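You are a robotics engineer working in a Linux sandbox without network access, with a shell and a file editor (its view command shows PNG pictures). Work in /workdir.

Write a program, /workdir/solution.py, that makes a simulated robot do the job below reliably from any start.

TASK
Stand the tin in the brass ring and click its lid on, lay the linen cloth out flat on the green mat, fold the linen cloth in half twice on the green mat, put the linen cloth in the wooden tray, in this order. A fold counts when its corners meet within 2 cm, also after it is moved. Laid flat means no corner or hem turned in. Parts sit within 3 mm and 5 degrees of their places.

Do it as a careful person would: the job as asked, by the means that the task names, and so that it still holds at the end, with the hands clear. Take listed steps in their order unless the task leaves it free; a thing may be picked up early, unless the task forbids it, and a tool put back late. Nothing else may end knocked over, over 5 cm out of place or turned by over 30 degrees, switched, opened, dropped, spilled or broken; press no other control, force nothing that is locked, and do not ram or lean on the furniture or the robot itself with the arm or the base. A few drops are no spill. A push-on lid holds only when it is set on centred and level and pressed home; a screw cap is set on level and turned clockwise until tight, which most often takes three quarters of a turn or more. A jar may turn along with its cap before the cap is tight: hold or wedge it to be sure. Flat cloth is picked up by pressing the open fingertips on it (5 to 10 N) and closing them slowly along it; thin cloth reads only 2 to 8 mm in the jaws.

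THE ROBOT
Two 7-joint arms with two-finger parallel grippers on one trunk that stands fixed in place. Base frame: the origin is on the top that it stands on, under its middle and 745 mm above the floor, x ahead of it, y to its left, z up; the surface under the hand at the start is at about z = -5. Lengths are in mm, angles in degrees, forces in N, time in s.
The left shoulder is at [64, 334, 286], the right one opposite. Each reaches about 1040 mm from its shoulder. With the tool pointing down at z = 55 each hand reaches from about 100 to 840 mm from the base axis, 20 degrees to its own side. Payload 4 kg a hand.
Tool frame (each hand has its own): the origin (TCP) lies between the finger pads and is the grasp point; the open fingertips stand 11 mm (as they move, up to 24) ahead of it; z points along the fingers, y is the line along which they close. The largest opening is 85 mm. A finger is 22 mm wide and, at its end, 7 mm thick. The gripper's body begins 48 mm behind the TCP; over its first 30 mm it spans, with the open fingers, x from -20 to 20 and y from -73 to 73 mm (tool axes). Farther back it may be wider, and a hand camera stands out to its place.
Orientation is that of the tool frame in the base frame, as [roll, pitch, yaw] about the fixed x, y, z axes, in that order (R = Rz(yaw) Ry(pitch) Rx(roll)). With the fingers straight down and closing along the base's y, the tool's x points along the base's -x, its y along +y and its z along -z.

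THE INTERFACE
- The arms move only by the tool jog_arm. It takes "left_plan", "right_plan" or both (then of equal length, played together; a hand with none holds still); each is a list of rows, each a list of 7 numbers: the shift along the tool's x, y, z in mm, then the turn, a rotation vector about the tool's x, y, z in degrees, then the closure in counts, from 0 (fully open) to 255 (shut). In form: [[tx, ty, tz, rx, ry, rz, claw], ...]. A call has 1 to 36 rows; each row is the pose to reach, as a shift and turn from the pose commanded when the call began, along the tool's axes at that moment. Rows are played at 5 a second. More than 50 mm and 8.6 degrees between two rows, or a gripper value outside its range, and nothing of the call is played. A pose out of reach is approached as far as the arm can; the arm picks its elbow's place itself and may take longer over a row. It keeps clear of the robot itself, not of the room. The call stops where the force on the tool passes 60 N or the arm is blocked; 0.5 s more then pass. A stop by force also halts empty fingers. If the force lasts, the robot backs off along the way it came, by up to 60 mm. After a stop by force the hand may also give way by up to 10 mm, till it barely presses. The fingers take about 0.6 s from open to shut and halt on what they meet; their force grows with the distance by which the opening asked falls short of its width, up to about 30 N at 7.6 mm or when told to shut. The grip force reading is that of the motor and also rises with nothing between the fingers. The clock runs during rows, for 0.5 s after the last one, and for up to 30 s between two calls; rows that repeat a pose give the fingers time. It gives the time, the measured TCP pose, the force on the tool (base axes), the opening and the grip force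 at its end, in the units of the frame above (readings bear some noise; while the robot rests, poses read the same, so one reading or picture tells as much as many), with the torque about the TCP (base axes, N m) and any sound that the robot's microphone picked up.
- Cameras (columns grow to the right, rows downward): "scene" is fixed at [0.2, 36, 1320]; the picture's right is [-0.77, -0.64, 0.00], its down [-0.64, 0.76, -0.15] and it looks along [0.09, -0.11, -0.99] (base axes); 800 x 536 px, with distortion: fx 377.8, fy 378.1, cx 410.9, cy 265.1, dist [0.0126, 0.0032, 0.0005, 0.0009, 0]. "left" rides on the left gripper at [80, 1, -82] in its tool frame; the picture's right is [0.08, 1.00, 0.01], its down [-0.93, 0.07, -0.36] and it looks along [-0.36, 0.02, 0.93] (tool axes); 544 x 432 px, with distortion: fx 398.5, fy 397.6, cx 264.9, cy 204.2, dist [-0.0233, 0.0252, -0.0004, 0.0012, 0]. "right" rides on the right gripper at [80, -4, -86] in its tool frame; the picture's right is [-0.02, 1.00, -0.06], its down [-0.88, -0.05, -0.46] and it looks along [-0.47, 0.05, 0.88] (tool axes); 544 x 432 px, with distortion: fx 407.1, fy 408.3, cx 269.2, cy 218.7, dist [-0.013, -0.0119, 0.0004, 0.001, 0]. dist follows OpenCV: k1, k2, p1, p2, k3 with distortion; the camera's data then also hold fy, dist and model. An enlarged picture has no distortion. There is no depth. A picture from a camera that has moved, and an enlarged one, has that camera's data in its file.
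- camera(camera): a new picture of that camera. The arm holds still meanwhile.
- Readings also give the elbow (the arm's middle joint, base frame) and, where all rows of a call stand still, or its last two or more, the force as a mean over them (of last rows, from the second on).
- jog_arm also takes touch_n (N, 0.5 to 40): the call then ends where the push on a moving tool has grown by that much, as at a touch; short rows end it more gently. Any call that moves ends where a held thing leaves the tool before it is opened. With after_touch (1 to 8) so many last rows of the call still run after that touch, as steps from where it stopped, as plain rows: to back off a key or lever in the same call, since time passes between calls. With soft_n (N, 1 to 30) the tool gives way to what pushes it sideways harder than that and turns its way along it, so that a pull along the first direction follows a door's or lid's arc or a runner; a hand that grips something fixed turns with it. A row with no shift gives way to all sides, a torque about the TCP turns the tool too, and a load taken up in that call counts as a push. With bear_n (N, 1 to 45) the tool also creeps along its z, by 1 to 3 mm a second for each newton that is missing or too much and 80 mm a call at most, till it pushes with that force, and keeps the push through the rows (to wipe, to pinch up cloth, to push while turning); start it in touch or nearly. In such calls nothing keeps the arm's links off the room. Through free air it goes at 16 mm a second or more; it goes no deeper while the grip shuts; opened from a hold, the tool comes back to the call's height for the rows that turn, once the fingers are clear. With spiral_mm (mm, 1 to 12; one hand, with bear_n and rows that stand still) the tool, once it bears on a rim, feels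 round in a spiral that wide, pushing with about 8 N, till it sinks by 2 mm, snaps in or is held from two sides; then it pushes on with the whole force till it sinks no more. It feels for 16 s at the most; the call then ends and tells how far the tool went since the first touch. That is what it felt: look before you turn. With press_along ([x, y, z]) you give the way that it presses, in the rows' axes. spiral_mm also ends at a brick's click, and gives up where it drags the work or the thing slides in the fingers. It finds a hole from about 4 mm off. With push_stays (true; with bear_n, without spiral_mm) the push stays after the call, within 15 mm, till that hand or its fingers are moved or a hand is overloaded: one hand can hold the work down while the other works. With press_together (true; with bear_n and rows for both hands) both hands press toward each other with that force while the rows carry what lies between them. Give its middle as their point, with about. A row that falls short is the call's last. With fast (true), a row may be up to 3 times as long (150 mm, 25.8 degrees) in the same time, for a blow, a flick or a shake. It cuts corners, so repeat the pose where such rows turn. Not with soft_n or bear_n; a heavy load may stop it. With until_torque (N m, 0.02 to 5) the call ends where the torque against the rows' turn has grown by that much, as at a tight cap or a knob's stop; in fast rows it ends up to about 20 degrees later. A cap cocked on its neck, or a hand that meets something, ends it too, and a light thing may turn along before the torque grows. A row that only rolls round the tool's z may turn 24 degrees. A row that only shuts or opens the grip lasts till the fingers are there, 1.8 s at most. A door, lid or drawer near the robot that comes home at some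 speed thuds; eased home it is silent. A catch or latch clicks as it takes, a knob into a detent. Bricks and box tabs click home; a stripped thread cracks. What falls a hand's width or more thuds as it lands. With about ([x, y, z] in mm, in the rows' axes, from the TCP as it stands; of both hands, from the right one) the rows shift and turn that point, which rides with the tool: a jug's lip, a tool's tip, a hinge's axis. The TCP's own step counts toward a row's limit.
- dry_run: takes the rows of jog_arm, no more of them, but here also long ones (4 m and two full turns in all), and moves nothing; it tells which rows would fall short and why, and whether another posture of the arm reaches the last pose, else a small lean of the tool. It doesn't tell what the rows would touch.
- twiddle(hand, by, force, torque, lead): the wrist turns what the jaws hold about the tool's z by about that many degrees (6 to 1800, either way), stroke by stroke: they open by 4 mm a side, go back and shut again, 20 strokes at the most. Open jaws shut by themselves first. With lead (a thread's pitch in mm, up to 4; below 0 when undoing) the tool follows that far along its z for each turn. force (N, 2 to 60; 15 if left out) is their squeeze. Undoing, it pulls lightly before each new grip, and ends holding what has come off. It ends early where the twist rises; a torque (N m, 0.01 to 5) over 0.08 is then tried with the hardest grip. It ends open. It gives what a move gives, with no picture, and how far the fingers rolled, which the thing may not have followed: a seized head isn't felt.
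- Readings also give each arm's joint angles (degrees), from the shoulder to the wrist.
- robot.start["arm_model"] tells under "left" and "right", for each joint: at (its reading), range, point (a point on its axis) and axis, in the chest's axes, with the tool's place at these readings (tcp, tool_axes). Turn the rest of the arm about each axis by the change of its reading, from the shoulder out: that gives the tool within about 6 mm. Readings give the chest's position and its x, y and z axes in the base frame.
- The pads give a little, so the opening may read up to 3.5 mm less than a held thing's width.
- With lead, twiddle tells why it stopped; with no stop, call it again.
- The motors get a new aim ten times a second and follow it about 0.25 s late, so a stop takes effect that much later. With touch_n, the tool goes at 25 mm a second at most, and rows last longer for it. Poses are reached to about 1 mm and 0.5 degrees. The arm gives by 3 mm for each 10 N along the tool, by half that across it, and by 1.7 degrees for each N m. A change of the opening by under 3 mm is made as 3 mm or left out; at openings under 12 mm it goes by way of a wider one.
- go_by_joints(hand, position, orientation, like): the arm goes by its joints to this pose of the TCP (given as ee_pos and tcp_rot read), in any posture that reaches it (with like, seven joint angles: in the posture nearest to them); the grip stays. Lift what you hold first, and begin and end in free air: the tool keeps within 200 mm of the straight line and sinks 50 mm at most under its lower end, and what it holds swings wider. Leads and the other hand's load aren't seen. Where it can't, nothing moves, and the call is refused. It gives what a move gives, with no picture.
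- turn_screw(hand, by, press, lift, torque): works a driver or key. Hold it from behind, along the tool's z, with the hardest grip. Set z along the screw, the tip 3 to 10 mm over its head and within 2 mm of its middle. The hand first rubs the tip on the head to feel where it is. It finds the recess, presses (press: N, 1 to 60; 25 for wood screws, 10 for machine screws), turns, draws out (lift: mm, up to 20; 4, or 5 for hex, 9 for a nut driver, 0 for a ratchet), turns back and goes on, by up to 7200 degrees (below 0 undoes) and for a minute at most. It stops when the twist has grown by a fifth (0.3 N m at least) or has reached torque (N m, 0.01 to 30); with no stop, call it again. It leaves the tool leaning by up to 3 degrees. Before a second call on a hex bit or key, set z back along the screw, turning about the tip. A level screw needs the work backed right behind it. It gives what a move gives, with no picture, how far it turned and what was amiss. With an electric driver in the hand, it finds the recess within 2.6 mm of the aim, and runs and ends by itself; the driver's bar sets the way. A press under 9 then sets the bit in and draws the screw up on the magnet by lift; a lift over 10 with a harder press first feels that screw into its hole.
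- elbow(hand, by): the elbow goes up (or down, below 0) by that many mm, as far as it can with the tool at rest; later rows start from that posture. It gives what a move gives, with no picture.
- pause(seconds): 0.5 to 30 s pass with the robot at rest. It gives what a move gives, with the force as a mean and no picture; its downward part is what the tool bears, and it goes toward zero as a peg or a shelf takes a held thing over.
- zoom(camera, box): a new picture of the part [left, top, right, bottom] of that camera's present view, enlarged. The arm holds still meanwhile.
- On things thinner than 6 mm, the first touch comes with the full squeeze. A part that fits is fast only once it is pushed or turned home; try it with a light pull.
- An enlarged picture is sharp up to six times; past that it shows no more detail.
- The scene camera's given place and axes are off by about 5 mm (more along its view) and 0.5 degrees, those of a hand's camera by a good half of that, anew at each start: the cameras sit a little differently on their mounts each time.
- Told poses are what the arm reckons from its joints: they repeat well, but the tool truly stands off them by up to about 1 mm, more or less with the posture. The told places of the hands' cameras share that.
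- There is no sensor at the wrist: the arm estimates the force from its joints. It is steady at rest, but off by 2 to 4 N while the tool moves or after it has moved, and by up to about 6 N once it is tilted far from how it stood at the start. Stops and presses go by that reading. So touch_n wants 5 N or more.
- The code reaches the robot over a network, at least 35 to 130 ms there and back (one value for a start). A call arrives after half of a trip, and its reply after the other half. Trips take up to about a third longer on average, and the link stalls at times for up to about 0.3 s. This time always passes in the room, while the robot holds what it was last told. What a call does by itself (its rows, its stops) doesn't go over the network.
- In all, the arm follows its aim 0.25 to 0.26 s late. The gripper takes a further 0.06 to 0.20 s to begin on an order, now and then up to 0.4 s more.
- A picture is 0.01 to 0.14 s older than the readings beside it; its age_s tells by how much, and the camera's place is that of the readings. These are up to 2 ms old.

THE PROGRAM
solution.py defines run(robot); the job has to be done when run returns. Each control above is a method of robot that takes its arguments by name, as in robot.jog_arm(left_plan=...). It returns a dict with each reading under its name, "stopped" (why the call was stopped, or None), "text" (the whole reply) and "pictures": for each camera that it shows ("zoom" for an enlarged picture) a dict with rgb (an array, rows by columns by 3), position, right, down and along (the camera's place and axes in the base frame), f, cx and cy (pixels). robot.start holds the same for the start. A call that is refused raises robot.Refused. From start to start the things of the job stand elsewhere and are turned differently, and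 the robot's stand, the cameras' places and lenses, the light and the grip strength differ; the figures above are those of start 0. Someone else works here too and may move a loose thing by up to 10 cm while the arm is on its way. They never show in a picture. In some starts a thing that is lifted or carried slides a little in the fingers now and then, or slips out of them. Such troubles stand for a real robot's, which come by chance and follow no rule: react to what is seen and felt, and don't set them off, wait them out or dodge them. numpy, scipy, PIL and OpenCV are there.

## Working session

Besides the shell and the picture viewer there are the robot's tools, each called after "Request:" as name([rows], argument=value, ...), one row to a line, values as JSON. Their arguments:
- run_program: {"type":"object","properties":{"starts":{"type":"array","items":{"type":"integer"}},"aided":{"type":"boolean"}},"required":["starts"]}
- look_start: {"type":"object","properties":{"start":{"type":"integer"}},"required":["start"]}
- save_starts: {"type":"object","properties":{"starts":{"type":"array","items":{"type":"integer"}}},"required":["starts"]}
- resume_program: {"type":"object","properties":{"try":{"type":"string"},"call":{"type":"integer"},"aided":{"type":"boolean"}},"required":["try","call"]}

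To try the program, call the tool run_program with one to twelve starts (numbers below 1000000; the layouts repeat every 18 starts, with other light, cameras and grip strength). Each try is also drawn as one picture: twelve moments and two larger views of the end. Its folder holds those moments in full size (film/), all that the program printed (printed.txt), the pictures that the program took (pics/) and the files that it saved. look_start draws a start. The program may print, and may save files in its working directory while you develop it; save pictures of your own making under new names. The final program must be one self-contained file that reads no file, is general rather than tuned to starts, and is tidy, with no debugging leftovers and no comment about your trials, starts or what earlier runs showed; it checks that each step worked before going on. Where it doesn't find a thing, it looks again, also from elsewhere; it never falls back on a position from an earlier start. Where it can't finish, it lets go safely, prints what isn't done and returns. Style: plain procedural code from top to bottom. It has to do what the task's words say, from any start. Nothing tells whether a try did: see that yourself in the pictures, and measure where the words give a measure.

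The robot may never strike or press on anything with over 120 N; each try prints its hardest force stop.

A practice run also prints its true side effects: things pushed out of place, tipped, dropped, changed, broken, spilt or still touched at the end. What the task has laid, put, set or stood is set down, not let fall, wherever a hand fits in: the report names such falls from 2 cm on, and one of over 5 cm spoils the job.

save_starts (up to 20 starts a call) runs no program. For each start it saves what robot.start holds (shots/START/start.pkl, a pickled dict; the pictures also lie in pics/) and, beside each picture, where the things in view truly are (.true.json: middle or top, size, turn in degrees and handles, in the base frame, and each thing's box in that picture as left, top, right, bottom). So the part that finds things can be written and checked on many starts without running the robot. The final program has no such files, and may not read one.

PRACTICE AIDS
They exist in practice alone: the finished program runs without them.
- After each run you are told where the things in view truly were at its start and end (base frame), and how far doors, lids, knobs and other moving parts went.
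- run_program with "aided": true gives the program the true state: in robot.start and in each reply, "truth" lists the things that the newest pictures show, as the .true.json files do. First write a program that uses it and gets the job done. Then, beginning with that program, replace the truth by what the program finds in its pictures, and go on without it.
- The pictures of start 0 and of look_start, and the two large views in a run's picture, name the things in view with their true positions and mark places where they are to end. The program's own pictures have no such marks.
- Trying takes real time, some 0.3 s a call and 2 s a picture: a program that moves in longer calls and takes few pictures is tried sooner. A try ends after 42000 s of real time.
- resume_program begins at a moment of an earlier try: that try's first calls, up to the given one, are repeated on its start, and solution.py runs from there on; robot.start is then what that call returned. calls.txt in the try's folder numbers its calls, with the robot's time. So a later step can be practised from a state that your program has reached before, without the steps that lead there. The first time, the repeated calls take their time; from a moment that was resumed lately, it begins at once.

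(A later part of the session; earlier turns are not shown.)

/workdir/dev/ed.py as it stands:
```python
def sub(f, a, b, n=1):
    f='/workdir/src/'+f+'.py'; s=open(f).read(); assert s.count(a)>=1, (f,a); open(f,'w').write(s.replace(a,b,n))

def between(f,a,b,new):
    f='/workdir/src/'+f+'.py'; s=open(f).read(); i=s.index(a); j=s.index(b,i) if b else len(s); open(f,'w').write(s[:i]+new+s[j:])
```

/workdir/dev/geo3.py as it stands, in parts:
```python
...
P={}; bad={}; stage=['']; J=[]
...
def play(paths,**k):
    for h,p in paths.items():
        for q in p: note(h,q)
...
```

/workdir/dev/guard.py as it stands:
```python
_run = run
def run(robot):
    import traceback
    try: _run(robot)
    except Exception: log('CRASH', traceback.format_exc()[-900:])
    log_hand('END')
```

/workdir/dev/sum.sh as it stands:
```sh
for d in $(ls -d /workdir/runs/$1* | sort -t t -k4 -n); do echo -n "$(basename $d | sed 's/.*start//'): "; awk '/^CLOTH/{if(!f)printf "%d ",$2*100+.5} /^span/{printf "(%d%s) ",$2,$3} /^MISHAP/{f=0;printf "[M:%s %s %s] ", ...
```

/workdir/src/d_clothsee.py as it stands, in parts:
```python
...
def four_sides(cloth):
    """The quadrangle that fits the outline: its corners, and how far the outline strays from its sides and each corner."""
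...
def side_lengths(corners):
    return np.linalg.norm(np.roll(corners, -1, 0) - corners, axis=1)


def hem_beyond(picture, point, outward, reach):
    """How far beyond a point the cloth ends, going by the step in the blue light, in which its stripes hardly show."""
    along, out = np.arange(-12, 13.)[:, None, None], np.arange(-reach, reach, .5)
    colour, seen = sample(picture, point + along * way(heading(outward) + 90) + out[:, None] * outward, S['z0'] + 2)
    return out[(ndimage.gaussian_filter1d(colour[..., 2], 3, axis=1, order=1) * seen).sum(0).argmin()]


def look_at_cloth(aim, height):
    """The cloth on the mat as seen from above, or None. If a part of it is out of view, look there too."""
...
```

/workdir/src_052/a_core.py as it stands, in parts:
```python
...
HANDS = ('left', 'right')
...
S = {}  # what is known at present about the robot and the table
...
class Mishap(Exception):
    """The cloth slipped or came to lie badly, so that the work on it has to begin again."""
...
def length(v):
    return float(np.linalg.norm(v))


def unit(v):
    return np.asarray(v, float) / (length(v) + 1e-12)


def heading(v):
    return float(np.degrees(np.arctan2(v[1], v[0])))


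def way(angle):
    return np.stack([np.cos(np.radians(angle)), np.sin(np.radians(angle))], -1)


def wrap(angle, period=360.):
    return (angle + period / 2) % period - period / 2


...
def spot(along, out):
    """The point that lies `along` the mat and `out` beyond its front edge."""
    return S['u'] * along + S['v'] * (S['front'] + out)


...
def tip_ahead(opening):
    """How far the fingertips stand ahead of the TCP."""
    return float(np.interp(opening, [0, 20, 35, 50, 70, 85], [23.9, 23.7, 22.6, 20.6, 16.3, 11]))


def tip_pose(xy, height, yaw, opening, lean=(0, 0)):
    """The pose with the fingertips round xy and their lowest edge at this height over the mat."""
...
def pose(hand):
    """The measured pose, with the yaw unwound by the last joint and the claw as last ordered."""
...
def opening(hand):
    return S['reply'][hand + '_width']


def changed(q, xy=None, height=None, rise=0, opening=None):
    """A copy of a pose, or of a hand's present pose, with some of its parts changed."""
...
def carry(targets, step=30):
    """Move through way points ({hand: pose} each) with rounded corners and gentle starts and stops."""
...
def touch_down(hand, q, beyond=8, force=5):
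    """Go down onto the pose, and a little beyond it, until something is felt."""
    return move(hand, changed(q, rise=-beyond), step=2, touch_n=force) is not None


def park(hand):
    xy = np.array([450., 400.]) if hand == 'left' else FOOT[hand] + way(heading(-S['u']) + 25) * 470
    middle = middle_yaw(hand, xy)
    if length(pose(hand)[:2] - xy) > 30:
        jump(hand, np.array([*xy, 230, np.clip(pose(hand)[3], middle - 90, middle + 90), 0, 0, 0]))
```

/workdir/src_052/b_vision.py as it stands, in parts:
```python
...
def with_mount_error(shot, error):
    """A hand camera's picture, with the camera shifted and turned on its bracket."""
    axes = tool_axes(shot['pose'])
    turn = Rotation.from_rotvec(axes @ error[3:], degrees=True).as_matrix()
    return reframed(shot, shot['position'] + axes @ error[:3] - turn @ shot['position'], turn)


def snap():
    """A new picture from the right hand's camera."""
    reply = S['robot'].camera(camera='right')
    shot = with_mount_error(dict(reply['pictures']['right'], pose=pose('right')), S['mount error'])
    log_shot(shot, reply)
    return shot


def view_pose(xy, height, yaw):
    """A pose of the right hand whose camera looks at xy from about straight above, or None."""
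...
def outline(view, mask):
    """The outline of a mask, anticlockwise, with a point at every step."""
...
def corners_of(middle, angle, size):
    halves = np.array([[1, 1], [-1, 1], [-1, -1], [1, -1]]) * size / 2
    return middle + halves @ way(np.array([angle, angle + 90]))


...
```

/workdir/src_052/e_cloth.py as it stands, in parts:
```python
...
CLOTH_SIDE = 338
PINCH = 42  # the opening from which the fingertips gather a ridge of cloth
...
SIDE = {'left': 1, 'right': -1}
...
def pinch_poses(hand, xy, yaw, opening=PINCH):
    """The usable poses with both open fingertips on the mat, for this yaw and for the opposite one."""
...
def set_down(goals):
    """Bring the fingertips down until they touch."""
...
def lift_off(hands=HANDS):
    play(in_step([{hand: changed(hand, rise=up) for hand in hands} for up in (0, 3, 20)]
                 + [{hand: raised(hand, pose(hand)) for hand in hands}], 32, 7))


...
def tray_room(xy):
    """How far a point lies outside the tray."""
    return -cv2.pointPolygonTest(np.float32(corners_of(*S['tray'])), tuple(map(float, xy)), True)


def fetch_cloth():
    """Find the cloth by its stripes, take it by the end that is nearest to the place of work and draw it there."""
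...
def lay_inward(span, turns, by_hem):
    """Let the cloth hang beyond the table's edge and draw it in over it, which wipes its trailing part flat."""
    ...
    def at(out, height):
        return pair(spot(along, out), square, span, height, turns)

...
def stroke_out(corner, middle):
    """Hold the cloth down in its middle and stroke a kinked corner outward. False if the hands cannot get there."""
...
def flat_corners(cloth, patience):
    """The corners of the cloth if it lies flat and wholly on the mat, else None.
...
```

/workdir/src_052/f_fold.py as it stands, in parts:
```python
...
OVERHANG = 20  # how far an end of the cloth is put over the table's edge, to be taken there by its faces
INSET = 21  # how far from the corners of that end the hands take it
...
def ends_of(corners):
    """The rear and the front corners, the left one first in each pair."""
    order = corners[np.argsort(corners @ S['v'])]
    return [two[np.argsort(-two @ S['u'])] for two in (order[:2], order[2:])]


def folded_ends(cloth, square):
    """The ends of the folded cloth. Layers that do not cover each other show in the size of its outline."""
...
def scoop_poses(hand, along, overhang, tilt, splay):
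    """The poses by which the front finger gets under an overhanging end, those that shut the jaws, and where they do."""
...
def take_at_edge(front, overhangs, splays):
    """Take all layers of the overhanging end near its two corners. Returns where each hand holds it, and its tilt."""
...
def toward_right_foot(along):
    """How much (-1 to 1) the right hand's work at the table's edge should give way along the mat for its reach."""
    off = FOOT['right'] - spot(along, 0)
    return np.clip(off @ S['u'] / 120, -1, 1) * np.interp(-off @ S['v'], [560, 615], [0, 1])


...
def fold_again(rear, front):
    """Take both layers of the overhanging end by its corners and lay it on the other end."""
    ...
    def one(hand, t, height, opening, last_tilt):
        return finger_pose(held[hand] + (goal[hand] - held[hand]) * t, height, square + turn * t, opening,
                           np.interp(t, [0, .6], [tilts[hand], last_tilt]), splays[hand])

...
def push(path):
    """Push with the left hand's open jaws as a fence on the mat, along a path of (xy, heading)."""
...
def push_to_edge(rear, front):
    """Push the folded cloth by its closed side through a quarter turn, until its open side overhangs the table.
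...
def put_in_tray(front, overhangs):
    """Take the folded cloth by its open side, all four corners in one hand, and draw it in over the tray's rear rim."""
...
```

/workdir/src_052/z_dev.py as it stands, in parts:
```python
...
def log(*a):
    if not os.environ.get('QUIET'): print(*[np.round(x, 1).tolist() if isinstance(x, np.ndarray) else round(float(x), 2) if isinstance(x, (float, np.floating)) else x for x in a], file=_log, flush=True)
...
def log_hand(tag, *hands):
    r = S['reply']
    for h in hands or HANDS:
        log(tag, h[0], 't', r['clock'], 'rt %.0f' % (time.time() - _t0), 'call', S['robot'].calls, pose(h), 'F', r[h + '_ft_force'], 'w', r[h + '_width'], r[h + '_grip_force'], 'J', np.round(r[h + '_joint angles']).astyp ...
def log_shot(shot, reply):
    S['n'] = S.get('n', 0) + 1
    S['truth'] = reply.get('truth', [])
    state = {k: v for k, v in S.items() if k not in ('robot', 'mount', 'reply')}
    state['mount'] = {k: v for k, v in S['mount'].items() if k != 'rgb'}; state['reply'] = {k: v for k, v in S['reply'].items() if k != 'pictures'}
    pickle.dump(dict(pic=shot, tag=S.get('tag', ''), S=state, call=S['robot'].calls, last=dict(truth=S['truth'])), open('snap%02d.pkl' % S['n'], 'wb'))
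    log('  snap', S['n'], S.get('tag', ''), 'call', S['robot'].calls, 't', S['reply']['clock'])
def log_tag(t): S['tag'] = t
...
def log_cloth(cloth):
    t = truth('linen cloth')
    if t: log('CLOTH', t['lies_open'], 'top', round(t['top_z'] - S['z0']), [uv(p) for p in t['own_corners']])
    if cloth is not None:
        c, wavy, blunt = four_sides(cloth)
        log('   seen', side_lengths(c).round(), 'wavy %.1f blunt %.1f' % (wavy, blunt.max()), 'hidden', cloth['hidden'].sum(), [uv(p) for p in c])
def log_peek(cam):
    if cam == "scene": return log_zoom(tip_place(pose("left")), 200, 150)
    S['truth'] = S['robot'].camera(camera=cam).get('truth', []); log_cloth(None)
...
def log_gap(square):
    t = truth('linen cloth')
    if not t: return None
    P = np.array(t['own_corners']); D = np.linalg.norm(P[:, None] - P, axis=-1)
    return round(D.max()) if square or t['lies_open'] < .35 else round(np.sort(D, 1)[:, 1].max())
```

View /workdir/out/m1.png

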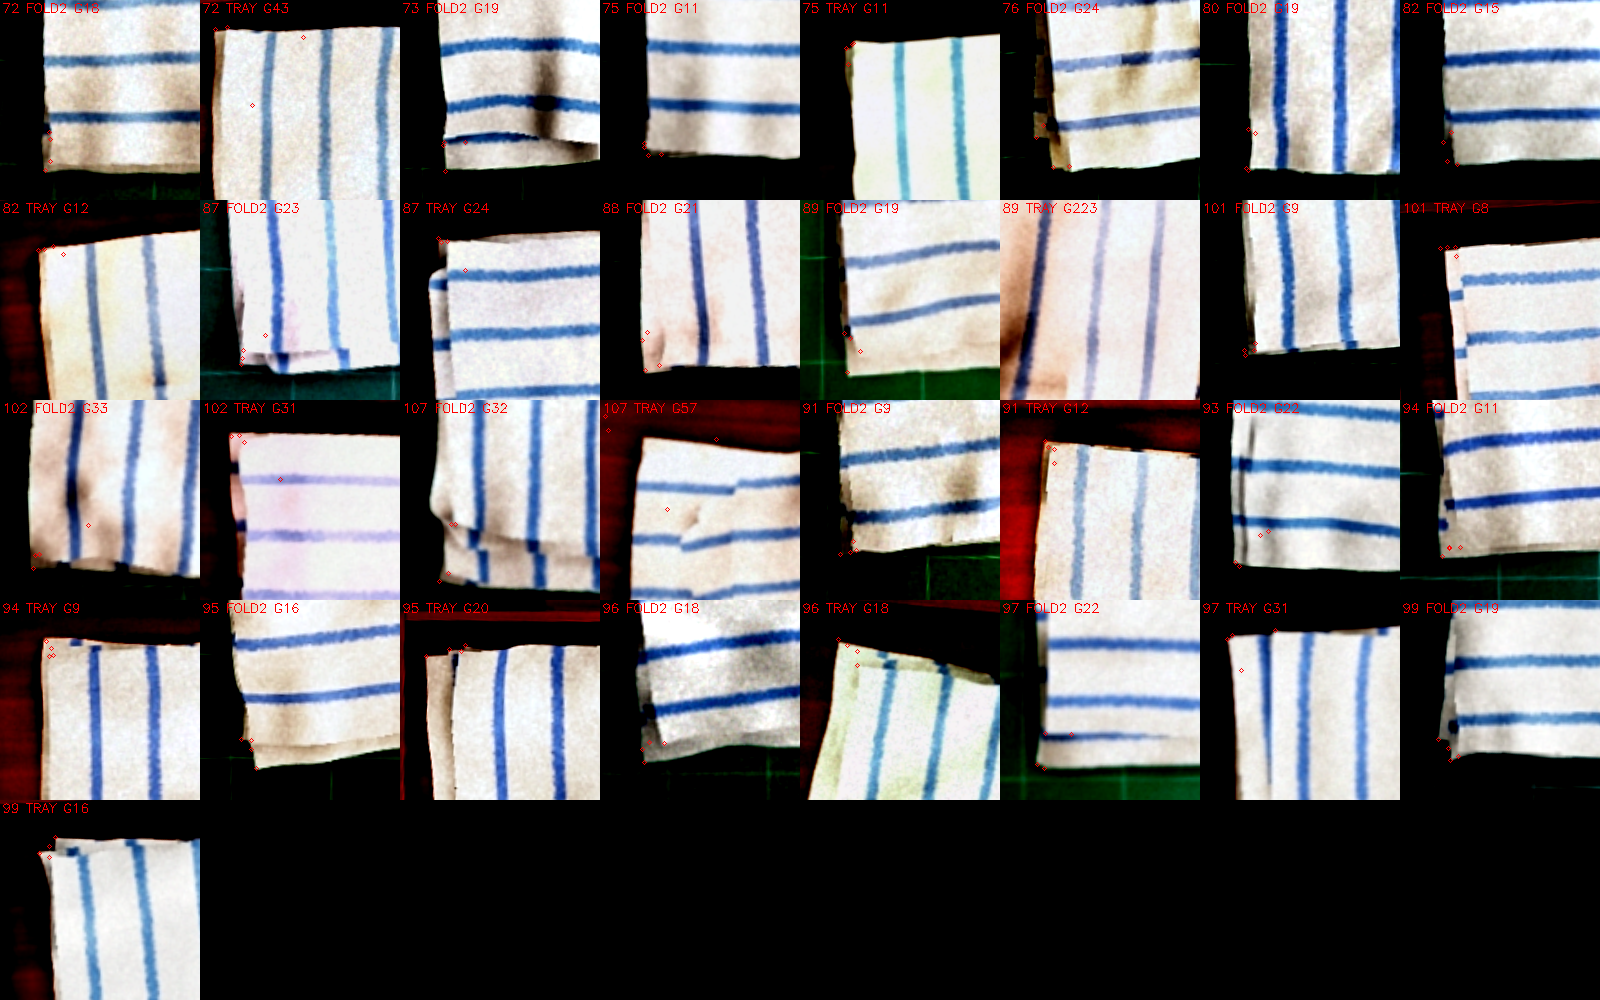

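```bash
cd /workdir; sh dev/sum.sh 049 | sed 's/.*FOLD1/FOLD1/' | cut -c1-200; cd dev; cat > e.py <<'E'
from ed import sub, between
between('e_cloth','def smooth_ridges():','def lay_inward(','''def stroking(hand, reach):
    """Rows that open the shut jaws on the cloth: one fingertip holds it down while the other strokes it by `reach`."""
    q = pose(hand)
    return [changed(q, q[:2] + unit(reach) * w / 2, opening=w, rise=tip_ahead(w) - tip_ahead(0) - 1.5)
            for w in (0, *np.linspace(13, length(reach), 7))]


def smooth_ridges():
    """Stroke out the two pinched ridges toward the rear."""
    for hand in HANDS:
        touch_down(hand, changed(hand, rise=-8))
    play({hand: stroking(hand, (PINCH + 3) * (SIDE[hand] * S['u'] / 10 - S['v'])) for hand in HANDS})
    lift_off()


''')
between('e_cloth','def stroke_out(','def flat_corners(','''def smooth_corner(corner, middle):
    """Stroke a corner outward, so that it does not stand up or curl in."""
    outward = unit(corner - middle)
    reach = 60 if tray_room(corner + outward * 20) > 18 else 48
    for hand, other in (HANDS, HANDS[::-1]) if outward @ S['u'] > 0 else (HANDS[::-1], HANDS):
        poses = pinch_poses(hand, corner - outward * 20, heading(outward) + 90, 0)
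        if poses:
            q = min(poses, key=lambda q: 10 * length(q[4:6]) + abs(q[3] - pose(hand)[3]))
            park(other)
            set_down({hand: changed(q, q[:2] - outward * 30)})
            log_hand('stroke', hand); log_peek(hand)
            play({hand: stroking(hand, outward * reach)})
            lift_off([hand])
            log('stroked'); log_peek(hand)
            return


''')
sub('e_cloth','''    widest, tried, nearly_flat, kinked = 0, [], 0, 0
''','''    widest, tried, nearly_flat = 0, [], 0
''')
sub('e_cloth','''            cloth = look_at_cloth(spot(S['work'], -200), 570)
            if cloth is None:
''','''            cloth = look_at_cloth(spot(S['work'], -200), 570)
            if cloth is not None and (corners := flat_corners(cloth, -2)) is not None:
                for corner in sorted(corners, key=lambda xy: xy @ S['u']):
                    smooth_corner(corner, cloth['middle'])
                cloth = look_at_cloth(spot(S['work'], -200), 570)
            if cloth is None:
''')
between('e_cloth','''            if area > 104000:
''','''            goals, by_hem, side = choose_pair''','''            nearly_flat += area > 104000
''')
sub('e_cloth','''np.array([13, 11, 28, 32, 20]) - patience * np.array([4, 3, 7, 8, 13])''','''np.array([13, 11, 28, 32, 13]) - patience * np.array([4, 3, 7, 8, 6])''')
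sub('e_cloth','flat_corners(cloth, -2)','flat_corners(cloth, -1.5)')
between('b_vision','def snap():','def view_pose(','''def snap(hand='right'):
    """A new picture from a hand's camera."""
    reply = S['robot'].camera(camera=hand)
    shot = with_mount_error(dict(reply['pictures'][hand], pose=pose(hand)), S['mount error'] * (hand == 'right'))
    log_shot(shot, reply)
    return shot


''')
sub('f_fold','''    middle, axis, span = (left + right) / 2, heading(left - right), length(left - right) - 26
''','''    axis, span = heading(left - right), length(left - right) - 26
    middle = (left + right) / 2 + way(axis + 90) * 2.3  # the half that comes to lie underneath loses a little in the fold
''')
between('f_fold','def folded_ends(','def scoop_poses(','''def folded_ends(cloth, square):
    """The ends of the folded cloth. Layers that do not cover each other show in the size of its outline."""
    if cloth is None:
        raise Mishap('the folded cloth was not found')
    corners, wavy, blunt = four_sides(cloth)
    rear, front = ends_of(corners)
    sizes = side_lengths(corners) if square else np.array([length(left - right) for left, right in (rear, front)])
    excess = sizes - S['side'] / 2
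    log('NOTE', 'excess', excess.round(), 'wavy %.0f blunt %.0f' % (wavy, blunt.max()), 'gap', log_gap(square))
    if excess.min() < -11 or excess.max() > 13 or wavy > 10 or blunt.max() > 10:
        raise Mishap('the folded cloth\\'s corners do not meet')
    return rear, front


def overhanging_end(cloth):
    """The ends of the folded cloth on the mat, and how far it reaches beyond the table where each hand will take it."""
    rear, front = folded_ends(cloth, square=False)
    places = [spot(corner @ S['u'] - SIDE[hand] * INSET, S['table edge'] + OVERHANG) for hand, corner in zip(HANDS, front)]
    overhangs = np.array([OVERHANG + hem_beyond(cloth['picture'], xy, S['v'], 22) for xy in places])
    log('overhangs', dict(zip(HANDS, overhangs)))
    return rear, front, np.where(front @ S['v'] > S['front'] - 9, overhangs, 0)


''')
sub('f_fold',"OVERHANG = 20 ","OVERHANG = 22 ")
sub('f_fold',"S['table edge'] + OVERHANG - half + 2)","S['table edge'] + OVERHANG - half + 1)")
sub('f_fold',"""    return folded_ends(look_at_cloth(rest + S['u'] * 65 - S['v'] * 10, 480), square=False)""","""    return overhanging_end(look_at_cloth(rest + S['u'] * 65 + S['v'] * 15, 500))""")
sub('f_fold',"""    places = {hand: corner @ S['u'] - SIDE[hand] * INSET for hand, corner in zip(HANDS, front)}
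    tilts""","""    places = {hand: corner @ S['u'] - SIDE[hand] * INSET for hand, corner in zip(HANDS, front)}
    overhangs = dict(zip(HANDS, overhangs))
    tilts""")
sub('f_fold',"""near its two corners. Returns where each hand holds it, and its tilt.\"\"\"""","""near its two corners.

    Returns for each hand where it holds the cloth, its tilt, and the length of the flap that reaches into its jaws.
    \"\"\"""")
sub('f_fold',"""    return {hand: spot(places[hand], S['table edge'] + plans[hand][2]) for hand in HANDS}, tilts
""","""    return ({hand: spot(places[hand], S['table edge'] + plans[hand][2]) for hand in HANDS}, tilts,
            {hand: overhangs[hand] - plans[hand][2] for hand in HANDS})
""")
between('f_fold','def fold_again(','    def one(hand','''def fold_again(rear, front, overhangs):
    """Take both layers of the overhanging end by its corners and lay it on the other end."""
    half, square, give = S['side'] / 2, heading(S['u']), min(toward_right_foot(front[1] @ S['u']), 0)
    splays = {'left': 14 - 16 * give, 'right': 10 * give}
    if np.abs(overhangs - OVERHANG).max() > 10:
        raise Mishap('the end of the cloth does not lie at the table\\'s edge')
    held, tilts, flaps = take_at_edge(front, overhangs, splays)
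    turn = wrap(heading(front.mean(0) - rear.mean(0)) + 90 - square)
    leftward, forward = way(square + turn), way(square + turn - 90)
    hems = {hand: corner - leftward * SIDE[hand] * INSET for hand, corner in zip(HANDS, rear)}
    goal = {hand: hems[hand] + leftward * 4 + forward * (flaps[hand] + 12) for hand in HANDS}

''')
sub('f_fold',"""at(.6, .8 * half), at(.97, 30), at(1, 20), at(1, 9)], 16)
""","""at(.6, .8 * half), at(.92, 45)], 16)
    log_tag('over')
    for hand in HANDS:  # what the other end has come forward by was drawn into the jaws, and so counts twice
        shift = hem_beyond(snap(hand), hems[hand], -forward, 24)
        goal[hand] = goal[hand] - forward * (shift + min(shift + 4, 0))
        log('NOTE shift', shift); log_cloth(None)
    carry([at(.97, 30), at(1, 20), at(1, 9)], 16)
""")
between('f_fold','def push_to_edge(','def put_in_tray(','''def push_to_edge(rear, front):
    """Push the folded cloth by its closed side through a quarter turn, until its open side overhangs the table.

    Returns the corners at the mat's edge and how far the cloth overhangs at each.
    """
    middle, width = (rear + front).mean(0) / 2, np.mean([length(left - right) for left, right in (rear, front)])
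    first, last = heading(S['u']) + wrap(heading(front[1] - rear[1]) + 90 - heading(S['u'])), heading(S['u']) - 90
    pivot, line = middle + way(first - 90) * 105, S['table edge'] + OVERHANG + 1 - width
    path = [(pivot + way(angle + 90) * 125 - way(angle) * width / 2, angle) for angle in np.linspace(first, last, 25)]
    for _ in range(3):
        goal = spot(path[-1][0] @ S['u'], line)
        push(path + [(goal, last)])
        rear, front, overhangs = overhanging_end(look_at_cloth(goal + S['v'] * 75 - S['u'] * 15, 380))
        if overhangs.max() > OVERHANG + 14:
            break
        if overhangs.min() > OVERHANG - 5:
            return front, overhangs
        line = rear.mean(0) @ S['v'] - S['front'] + OVERHANG + 4 - overhangs.mean()
        path = [(spot((rear + front).mean(0) / 2 @ S['u'], (rear @ S['v']).min() - S['front']), last)]
    raise Mishap('the folded cloth does not lie at the table\\'s edge')


''')
sub('f_fold',"""    held, tilts = take_at_edge(front, overhangs, splays)
    flaps = {hand: (spot(0, S['table edge'] + overhangs[hand]) - held[hand]) @ S['v'] for hand in HANDS}
""","""    held, tilts, flaps = take_at_edge(front, overhangs, splays)
    if opening('left') < FOUR_LAYERS:
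        raise Mishap('not all corners came into the jaws')
""")
sub('f_fold',"""INSET = 21  # how far from the corners of that end the hands take it
""","""INSET = 21  # how far from the corners of that end the hands take it
FOUR_LAYERS = 2.2  # the jaws read more than this on the cloth folded twice
""")
sub('f_fold',"for _ in range(1):","for _ in range(8):")
sub('z_dev',"""            self.calls += 1
""","""            self.calls += 1
            if time.time() - _t0 > LIMIT: raise RuntimeError('dev time limit')
""")
sub('z_dev',"_t0 = time.time()\n","_t0 = time.time(); LIMIT = 3000\n")
sub('d_clothsee',"""        view['seen'], view['free'] = view['seen'] | earlier['seen'], view['free'] | earlier['free']
""","""        view.update(picture=earlier['picture'], seen=view['seen'] | earlier['seen'], free=view['free'] | earlier['free'])
""")
E
python3 e.py; cat geo3.py
```

```text
FOLD1 {[-2 3] w1 b3 G18} l r FOLD2 {[6 -1 4 6] w5 b6 G18} {[2 8] w4 b5 G20} l r TRAY {[1 24 6 -1] w12 b10 G44} t=908 rt=1665
FOLD1 {[-9 6] w4 b3 G11} l r FOLD2 {[12 -1 -2 7] w9 b6 G20} {[-0 11] w9 b6 G23} [M:folded cloth edge] <<t be folded and put away neatly>> t=627 rt=1184
74: tin SLIP tin lid SLIP lid  25 F 43 (208g) 85 PI 72 (289g) 87 (300O) 73 PB 96 (301I) 96 (306I) 97 (305I) 97 (311I) 97 (310I) 98 (308I) 98 (309I) 98 SH 41 (168g) 66 (216g) 58 (190g) 61 (221g) 58 (22
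FOLD1 {[-2 2] w3 b4 G10} l r FOLD2 {[1 -4 1 7] w2 b4 G12} {[2 3] w2 b2 G16} l r TRAY {[-3 3 4 -6] w3 b6 G11} t=563 rt=1061
FOLD1 {[3 0] w2 b2 G14} l r FOLD2 {[7 2 -5 3] w6 b8 G24} {[-7 11] w6 b8 G20} [M:folded cloth edge] <<t be folded and put away neatly>> t=614 rt=1102
77: tin SLIP <<: the tin could not be made out>> t=122 rt=99
78: tin lid  30 F 39 (389g) 41 (252g) 33 (210g) 31 (209g) 30 (228g) 29 (212g) 27 (214g) 28 (213g) 28 (197g) 26 (292g) 27 (329g) 36 (250g) 48 SH 37 PI 36 (241g) 71 (253g) 82 (296I) 83 (300I) 85 (314I) 
FOLD1 {[-2 -1] w3 b5 G6} l r FOLD2 {[5 -5 -2 5] w2 b4 G19} {[4 5] w8 b7 G18} [M:folded cloth edge] <<t be folded and put away neatly>> t=915 rt=1713
FOLD1 {[-2 1] w3 b2 G7} l r FOLD2 REF {[3 -3 -2 4] w2 b4 G15} {[1 6] w2 b3 G16} l r TRAY {[-3 1 -2 3] w2 b4 G12} t=862 rt=1499
FOLD1 {[-0 2] w4 b3 G14} l r FOLD2 {[6 2 4 4] w5 b6 G23} {[4 8] w2 b3 G26} l r TRAY {[0 2 -1 3] w7 b5 G24} t=819 rt=1529
FOLD1 {[0 -1] w3 b3 G13} l r FOLD2 {[2 -3 -1 3] w4 b5 G22} {[2 5] w2 b4 G19} [M:folded cloth edge] <<t be folded and put away neatly>> t=776 rt=1344
FOLD1 {[2 -2] w2 b3 G7} l r FOLD2 {[6 -3 -2 2] w3 b5 G20} {[0 7] w3 b6 G20} l r TRAY {[-7 -0 -2 1] w10 b8 G223} t=700 rt=1446
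import os; os.environ['QUIET']='1'
import lib
from lib import *
# play the folds on a kinematic stand-in and report rows that are not usable
def setup(st):
    m=thing(st,'green mat','top'); t=thing(st,'wooden tray'); b=thing(st,'wooden tray','top')
    u,v=way(m['yaw']),way(m['yaw']-90); c=np.array(m['top'][:2])
    S.update({'u': u, 'v': v, 'front': c @ v + 340, 'back': c @ v - 340, 'end': c @ u - 480, 'far end': c @ u + 480, 'z0': m['top'][2], 'tray': (np.array(t['centre'][:2]), t['yaw'], np.array(t['size'][:2])), 'bay': (np.array(b['top'][:2]), b['yaw'], np.array(b['size'])), 'side':335,'table edge':11.4,'pressed':{h:0 for h in HANDS},'claw':{h:0 for h in HANDS}})
    S['work'] = max((corners_of(*S['tray']) @ S['u']).max() + 195, FOOT['right'] @ S['u'] - 50)
P={}; bad={}; stage=['']; J=[]
def note(h,q):
    P[h]=q; S['claw'][h]=q[6]
    if h=='left' and stage[0]!='f1' and posture(h,q) is not None: J.append(posture(h,q))
    if not usable(h,q) and not (posture(h,q) is not None and 141<posture(h,q)[3]<144):
        j=posture(h,q); bad.setdefault((stage[0],h[0]),[]).append((uv(lifted(tip_place(q),q[2]-24)), None if j is None else ('post' if in_reach(h,q) else j[[3,4,5,6]].round().astype(int).tolist())))
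def play(paths,**k):
    for h,p in paths.items():
        for q in p: note(h,q)
lib.play=play; lib.pose=lambda h:P[h].copy(); lib.opening=lambda h:2; lib.jump=note; lib.log_hand=lib.log_peek=lib.log_cloth=lib.park=lib.look_at=lib.look_at_cloth=lib.find_cloth=lambda *a,**k:None; lib.folded_ends=lambda *a,**k:None; lib.find_cloth_in_bay=lambda *a:{'hidden':np.zeros(3)}
lib.look_at_cloth=lambda xy,h:xy; lib.folded_ends=lambda xy,square:xy
_t=lib.take_at_edge; sp=[]
def tk(f,o,s): r=_t(f,o,s); sp.append((list(r[1].values()),[round(s[h]) for h in HANDS])); return r
lib.take_at_edge=tk
for st in range(18):
    setup(st); bad.clear(); sp.clear(); J.clear()
    stage[0]='f1'; g=fold_once(corners_of(spot(S['work'],-172),heading(S['u']),np.array([335,335])))
    a=g@S['u']-81; E=lambda o:np.array([spot(a+168,o),spot(a,o)])
    stage[0]='f2'; fold_again(E(-300),E(-4)); n=len(J)
    stage[0]='pu'; r,f=E(-304),E(-134); a+=105; lib.folded_ends=lambda xy,square:(E(-131),E(-4)); g=push_to_edge(r,f); m=len(J); lib.folded_ends=lambda xy,square:xy
    stage[0]='tr'; put_in_tray(*g)
    print(st,'tilts,splays',sp,{k:(len(v),v[len(v)//2]) for k,v in bad.items()})
    if len(sys.argv)>1:
        for part in (J[:n],J[n:m],J[m:]): print('    ',[j[[3,4,5,6]].round().astype(int).tolist() for j in part[::max(len(part)//7,1)]])
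```

```bash
cd /workdir/dev; cat > e.py <<'E'
from ed import sub, between
between('e_cloth','def flat_corners(','            in_front =','''def unevenness(cloth, side):
    """How far the cloth is from a square with this side on the open mat. Below 1, no corner or hem is turned in."""
    corners, wavy, blunt = four_sides(cloth)
    sides = side_lengths(corners)
    skew = abs(length(corners[0] - corners[2]) - length(corners[1] - corners[3]))
    return max(wavy / 9, blunt.max() / 8, np.ptp(sides) / 21, skew / 24, (side - sides.mean()) / 7, cloth['hidden'].sum() / 15)


def lay_flat():
    """Spread the cloth again and again, from other sides when that gains nothing, until it lies flat.

    Each time that it comes out nearly flat, a little more of what is left is put down to its own size and waves.
    """
    widest, tried, nearly_flat = 0, [], 0
    for _ in range(45):
        try:
            cloth = look_at_cloth(spot(S['work'], -200), 570)
            if cloth is not None and unevenness(cloth, CLOTH_SIDE - nearly_flat) < 2:
                for corner in sorted(four_sides(cloth)[0], key=lambda xy: xy @ S['u']):
                    smooth_corner(corner, cloth['middle'])
                log('SMOOTHED')
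                cloth = look_at_cloth(spot(S['work'], -200), 570)
            if cloth is None:
                fetch_cloth()
                continue
            if unevenness(cloth, CLOTH_SIDE - nearly_flat) < min(1 + nearly_flat / 25, 1.4):
                corners = four_sides(cloth)[0]
                S['side'] = side_lengths(corners).mean()
                return corners
            area = cloth['mask'].sum()
''')
E
python3 e.py
python3 - <<'E'
s=open('/workdir/dev/geo3.py').read()
s=s.replace("lib.opening=lambda h:2;","lib.opening=lambda h:3; lib.snap=lambda h:0; lib.hem_beyond=lambda *a:0;")
s=s.replace("    stage[0]='f1'; g=","    lib.overhanging_end=lambda xy:xy; P.update({h:tip_pose(spot(S['work'],-170),200,heading(S['u']),0) for h in HANDS}); stage[0]='f1'; hs=[]; _s=lib.stroking; lib.stroking=lambda h,r:(hs.append((h[0],round(length(r)),round(length(P[h][4:6])))),_s(h,r))[1]\n    for c in corners_of(spot(S['work'],-182),heading(S['u']),np.array([338,338])): smooth_corner(c,spot(S['work'],-182))\n    lib.stroking=_s; sp.append(hs); g=")
s=s.replace("fold_again(E(-300),E(-4))","fold_again(E(-300),E(-4),np.array([22,22]))").replace("lib.folded_ends=lambda xy,square:(E(-131),E(-4));","lib.overhanging_end=lambda xy:(E(-131),E(-4),np.array([23,26]));")
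open('/workdir/dev/geo3.py','w').write(s)
s=open('/workdir/dev/sum.sh').read()
s=s.replace('/^stroke/{printf "STROKE "}','/^stroke /{f=1;printf "s"} /^SMOOTHED/{f=0;printf " "}')
s=s.replace('/^take/{','/^take /{')
open('/workdir/dev/sum.sh','w').write(s)
E
python3 geo3.py | cut -c1-250
```

```text
0 tilts,splays [[('l', 60, 0), ('r', 60, 0), ('r', 60, 0), ('l', 60, 0)], ([60, 25], [14, 0]), ([60, 26], [14, 0])] {}
1 tilts,splays [[('l', 60, 12), ('r', 60, 3), ('r', 60, 0), ('l', 60, 0)], ([60, 29], [14, 0]), ([60, 29], [14, 0])] {('f1', 'r'): (7, ([-152, -334, -13], [140, -5, 7, -6]))}
2 tilts,splays [[('l', 60, 0), ('r', 60, 3), ('r', 60, 0), ('l', 60, 0)], ([60, 27], [14, 0]), ([60, 27], [19, 0])] {}
3 tilts,splays [[('l', 60, 0), ('r', 60, 0), ('r', 60, 0), ('l', 60, 0)], ([60, 13], [14, 0]), ([60, 13], [17, 3])] {('f1', 'l'): (8, ([155, -27, -15], [138, 0, 6, 147])), ('pu', 'l'): (10, ([148, -157, -23], [136, 0, 6, 76]))}
4 tilts,splays [[('l', 60, 0), ('r', 60, 0), ('r', 60, 0), ('l', 60, 0)], ([60, 32], [14, 0]), ([60, 34], [31, 0])] {('f1', 'r'): (15, ([-141, -323, -10], [139, 0, 6, -1]))}
5 tilts,splays [[('l', 60, 0), ('r', 60, 3), ('r', 60, 0), ('l', 60, 0)], ([60, 39], [14, 0]), ([60, 40], [30, 0])] {('f1', 'r'): (11, ([-147, -328, -11], [140, 3, 7, 4]))}
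6 tilts,splays [[('l', 60, 0), ('r', 60, 0), ('r', 60, 0), ('l', 60, 0)], ([60, 19], [14, 0]), ([60, 20], [27, 13])] {}
7 tilts,splays [[('l', 60, 0), ('r', 60, 6), ('r', 60, 0), ('l', 60, 0)], ([60, 35], [14, 0]), ([60, 35], [14, 0])] {}
8 tilts,splays [[('l', 60, 0), ('r', 60, 9), ('r', 60, 0), ('l', 60, 0)], ([60, 41], [14, 0]), ([60, 42], [23, 0])] {}
9 tilts,splays [[('l', 60, 0), ('r', 60, 3), ('r', 60, 0), ('l', 60, 0)], ([60, 33], [14, 0]), ([60, 34], [26, 0])] {}
10 tilts,splays [[('l', 60, 0), ('r', 60, 21), ('r', 60, 0), ('l', 60, 0)], ([60, 44], [14, 0]), ([60, 44], [14, 0])] {}
11 tilts,splays [[('l', 60, 0), ('r', 60, 3), ('r', 60, 0), ('l', 60, 0)], ([60, 33], [14, 0]), ([60, 34], [21, 0])] {}
12 tilts,splays [[('l', 60, 6), ('r', 60, 9), ('r', 60, 0), ('l', 60, 0)], ([60, 43], [14, 0]), ([60, 44], [20, 0])] {}
13 tilts,splays [[('l', 60, 0), ('r', 60, 12), ('r', 60, 0), ('l', 60, 0)], ([60, 42], [14, 0]), ([60, 42], [22, 0])] {}
14 tilts,splays [[('l', 60, 0), ('r', 60, 3), ('r', 60, 0), ('l', 60, 0)], ([60, 38], [14, 0]), ([60, 38], [33, 0])] {('f1', 'r'): (3, ([-155, -337, -15], [139, 3, 8, 5]))}
15 tilts,splays [[('l', 60, 0), ('r', 60, 0), ('r', 60, 0), ('l', 60, 0)], ([60, 21], [14, 0]), ([60, 22], [14, 0])] {}
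16 tilts,splays [[('l', 60, 0), ('r', 60, 3), ('r', 60, 0), ('l', 60, 0)], ([60, 36], [14, 0]), ([60, 38], [52, 0])] {('f1', 'r'): (5, ([-155, -337, -15], [139, 3, 7, 4]))}
17 tilts,splays [[('l', 60, 0), ('r', 60, 0), ('r', 60, 0), ('l', 60, 0)], ([34, 16], [25, -7]), ([55, 14], [44, -16])] {('f1', 'r'): (2, ([-155, -337, -15], [136, 0, 8, -61]))}
```

```bash
cd /workdir; cat src/*.py dev/guard.py > solution.py; python3 -m pyflakes solution.py 2>/dev/null | head; python3 -m py_compile solution.py && echo ok
```

```text
ok
```

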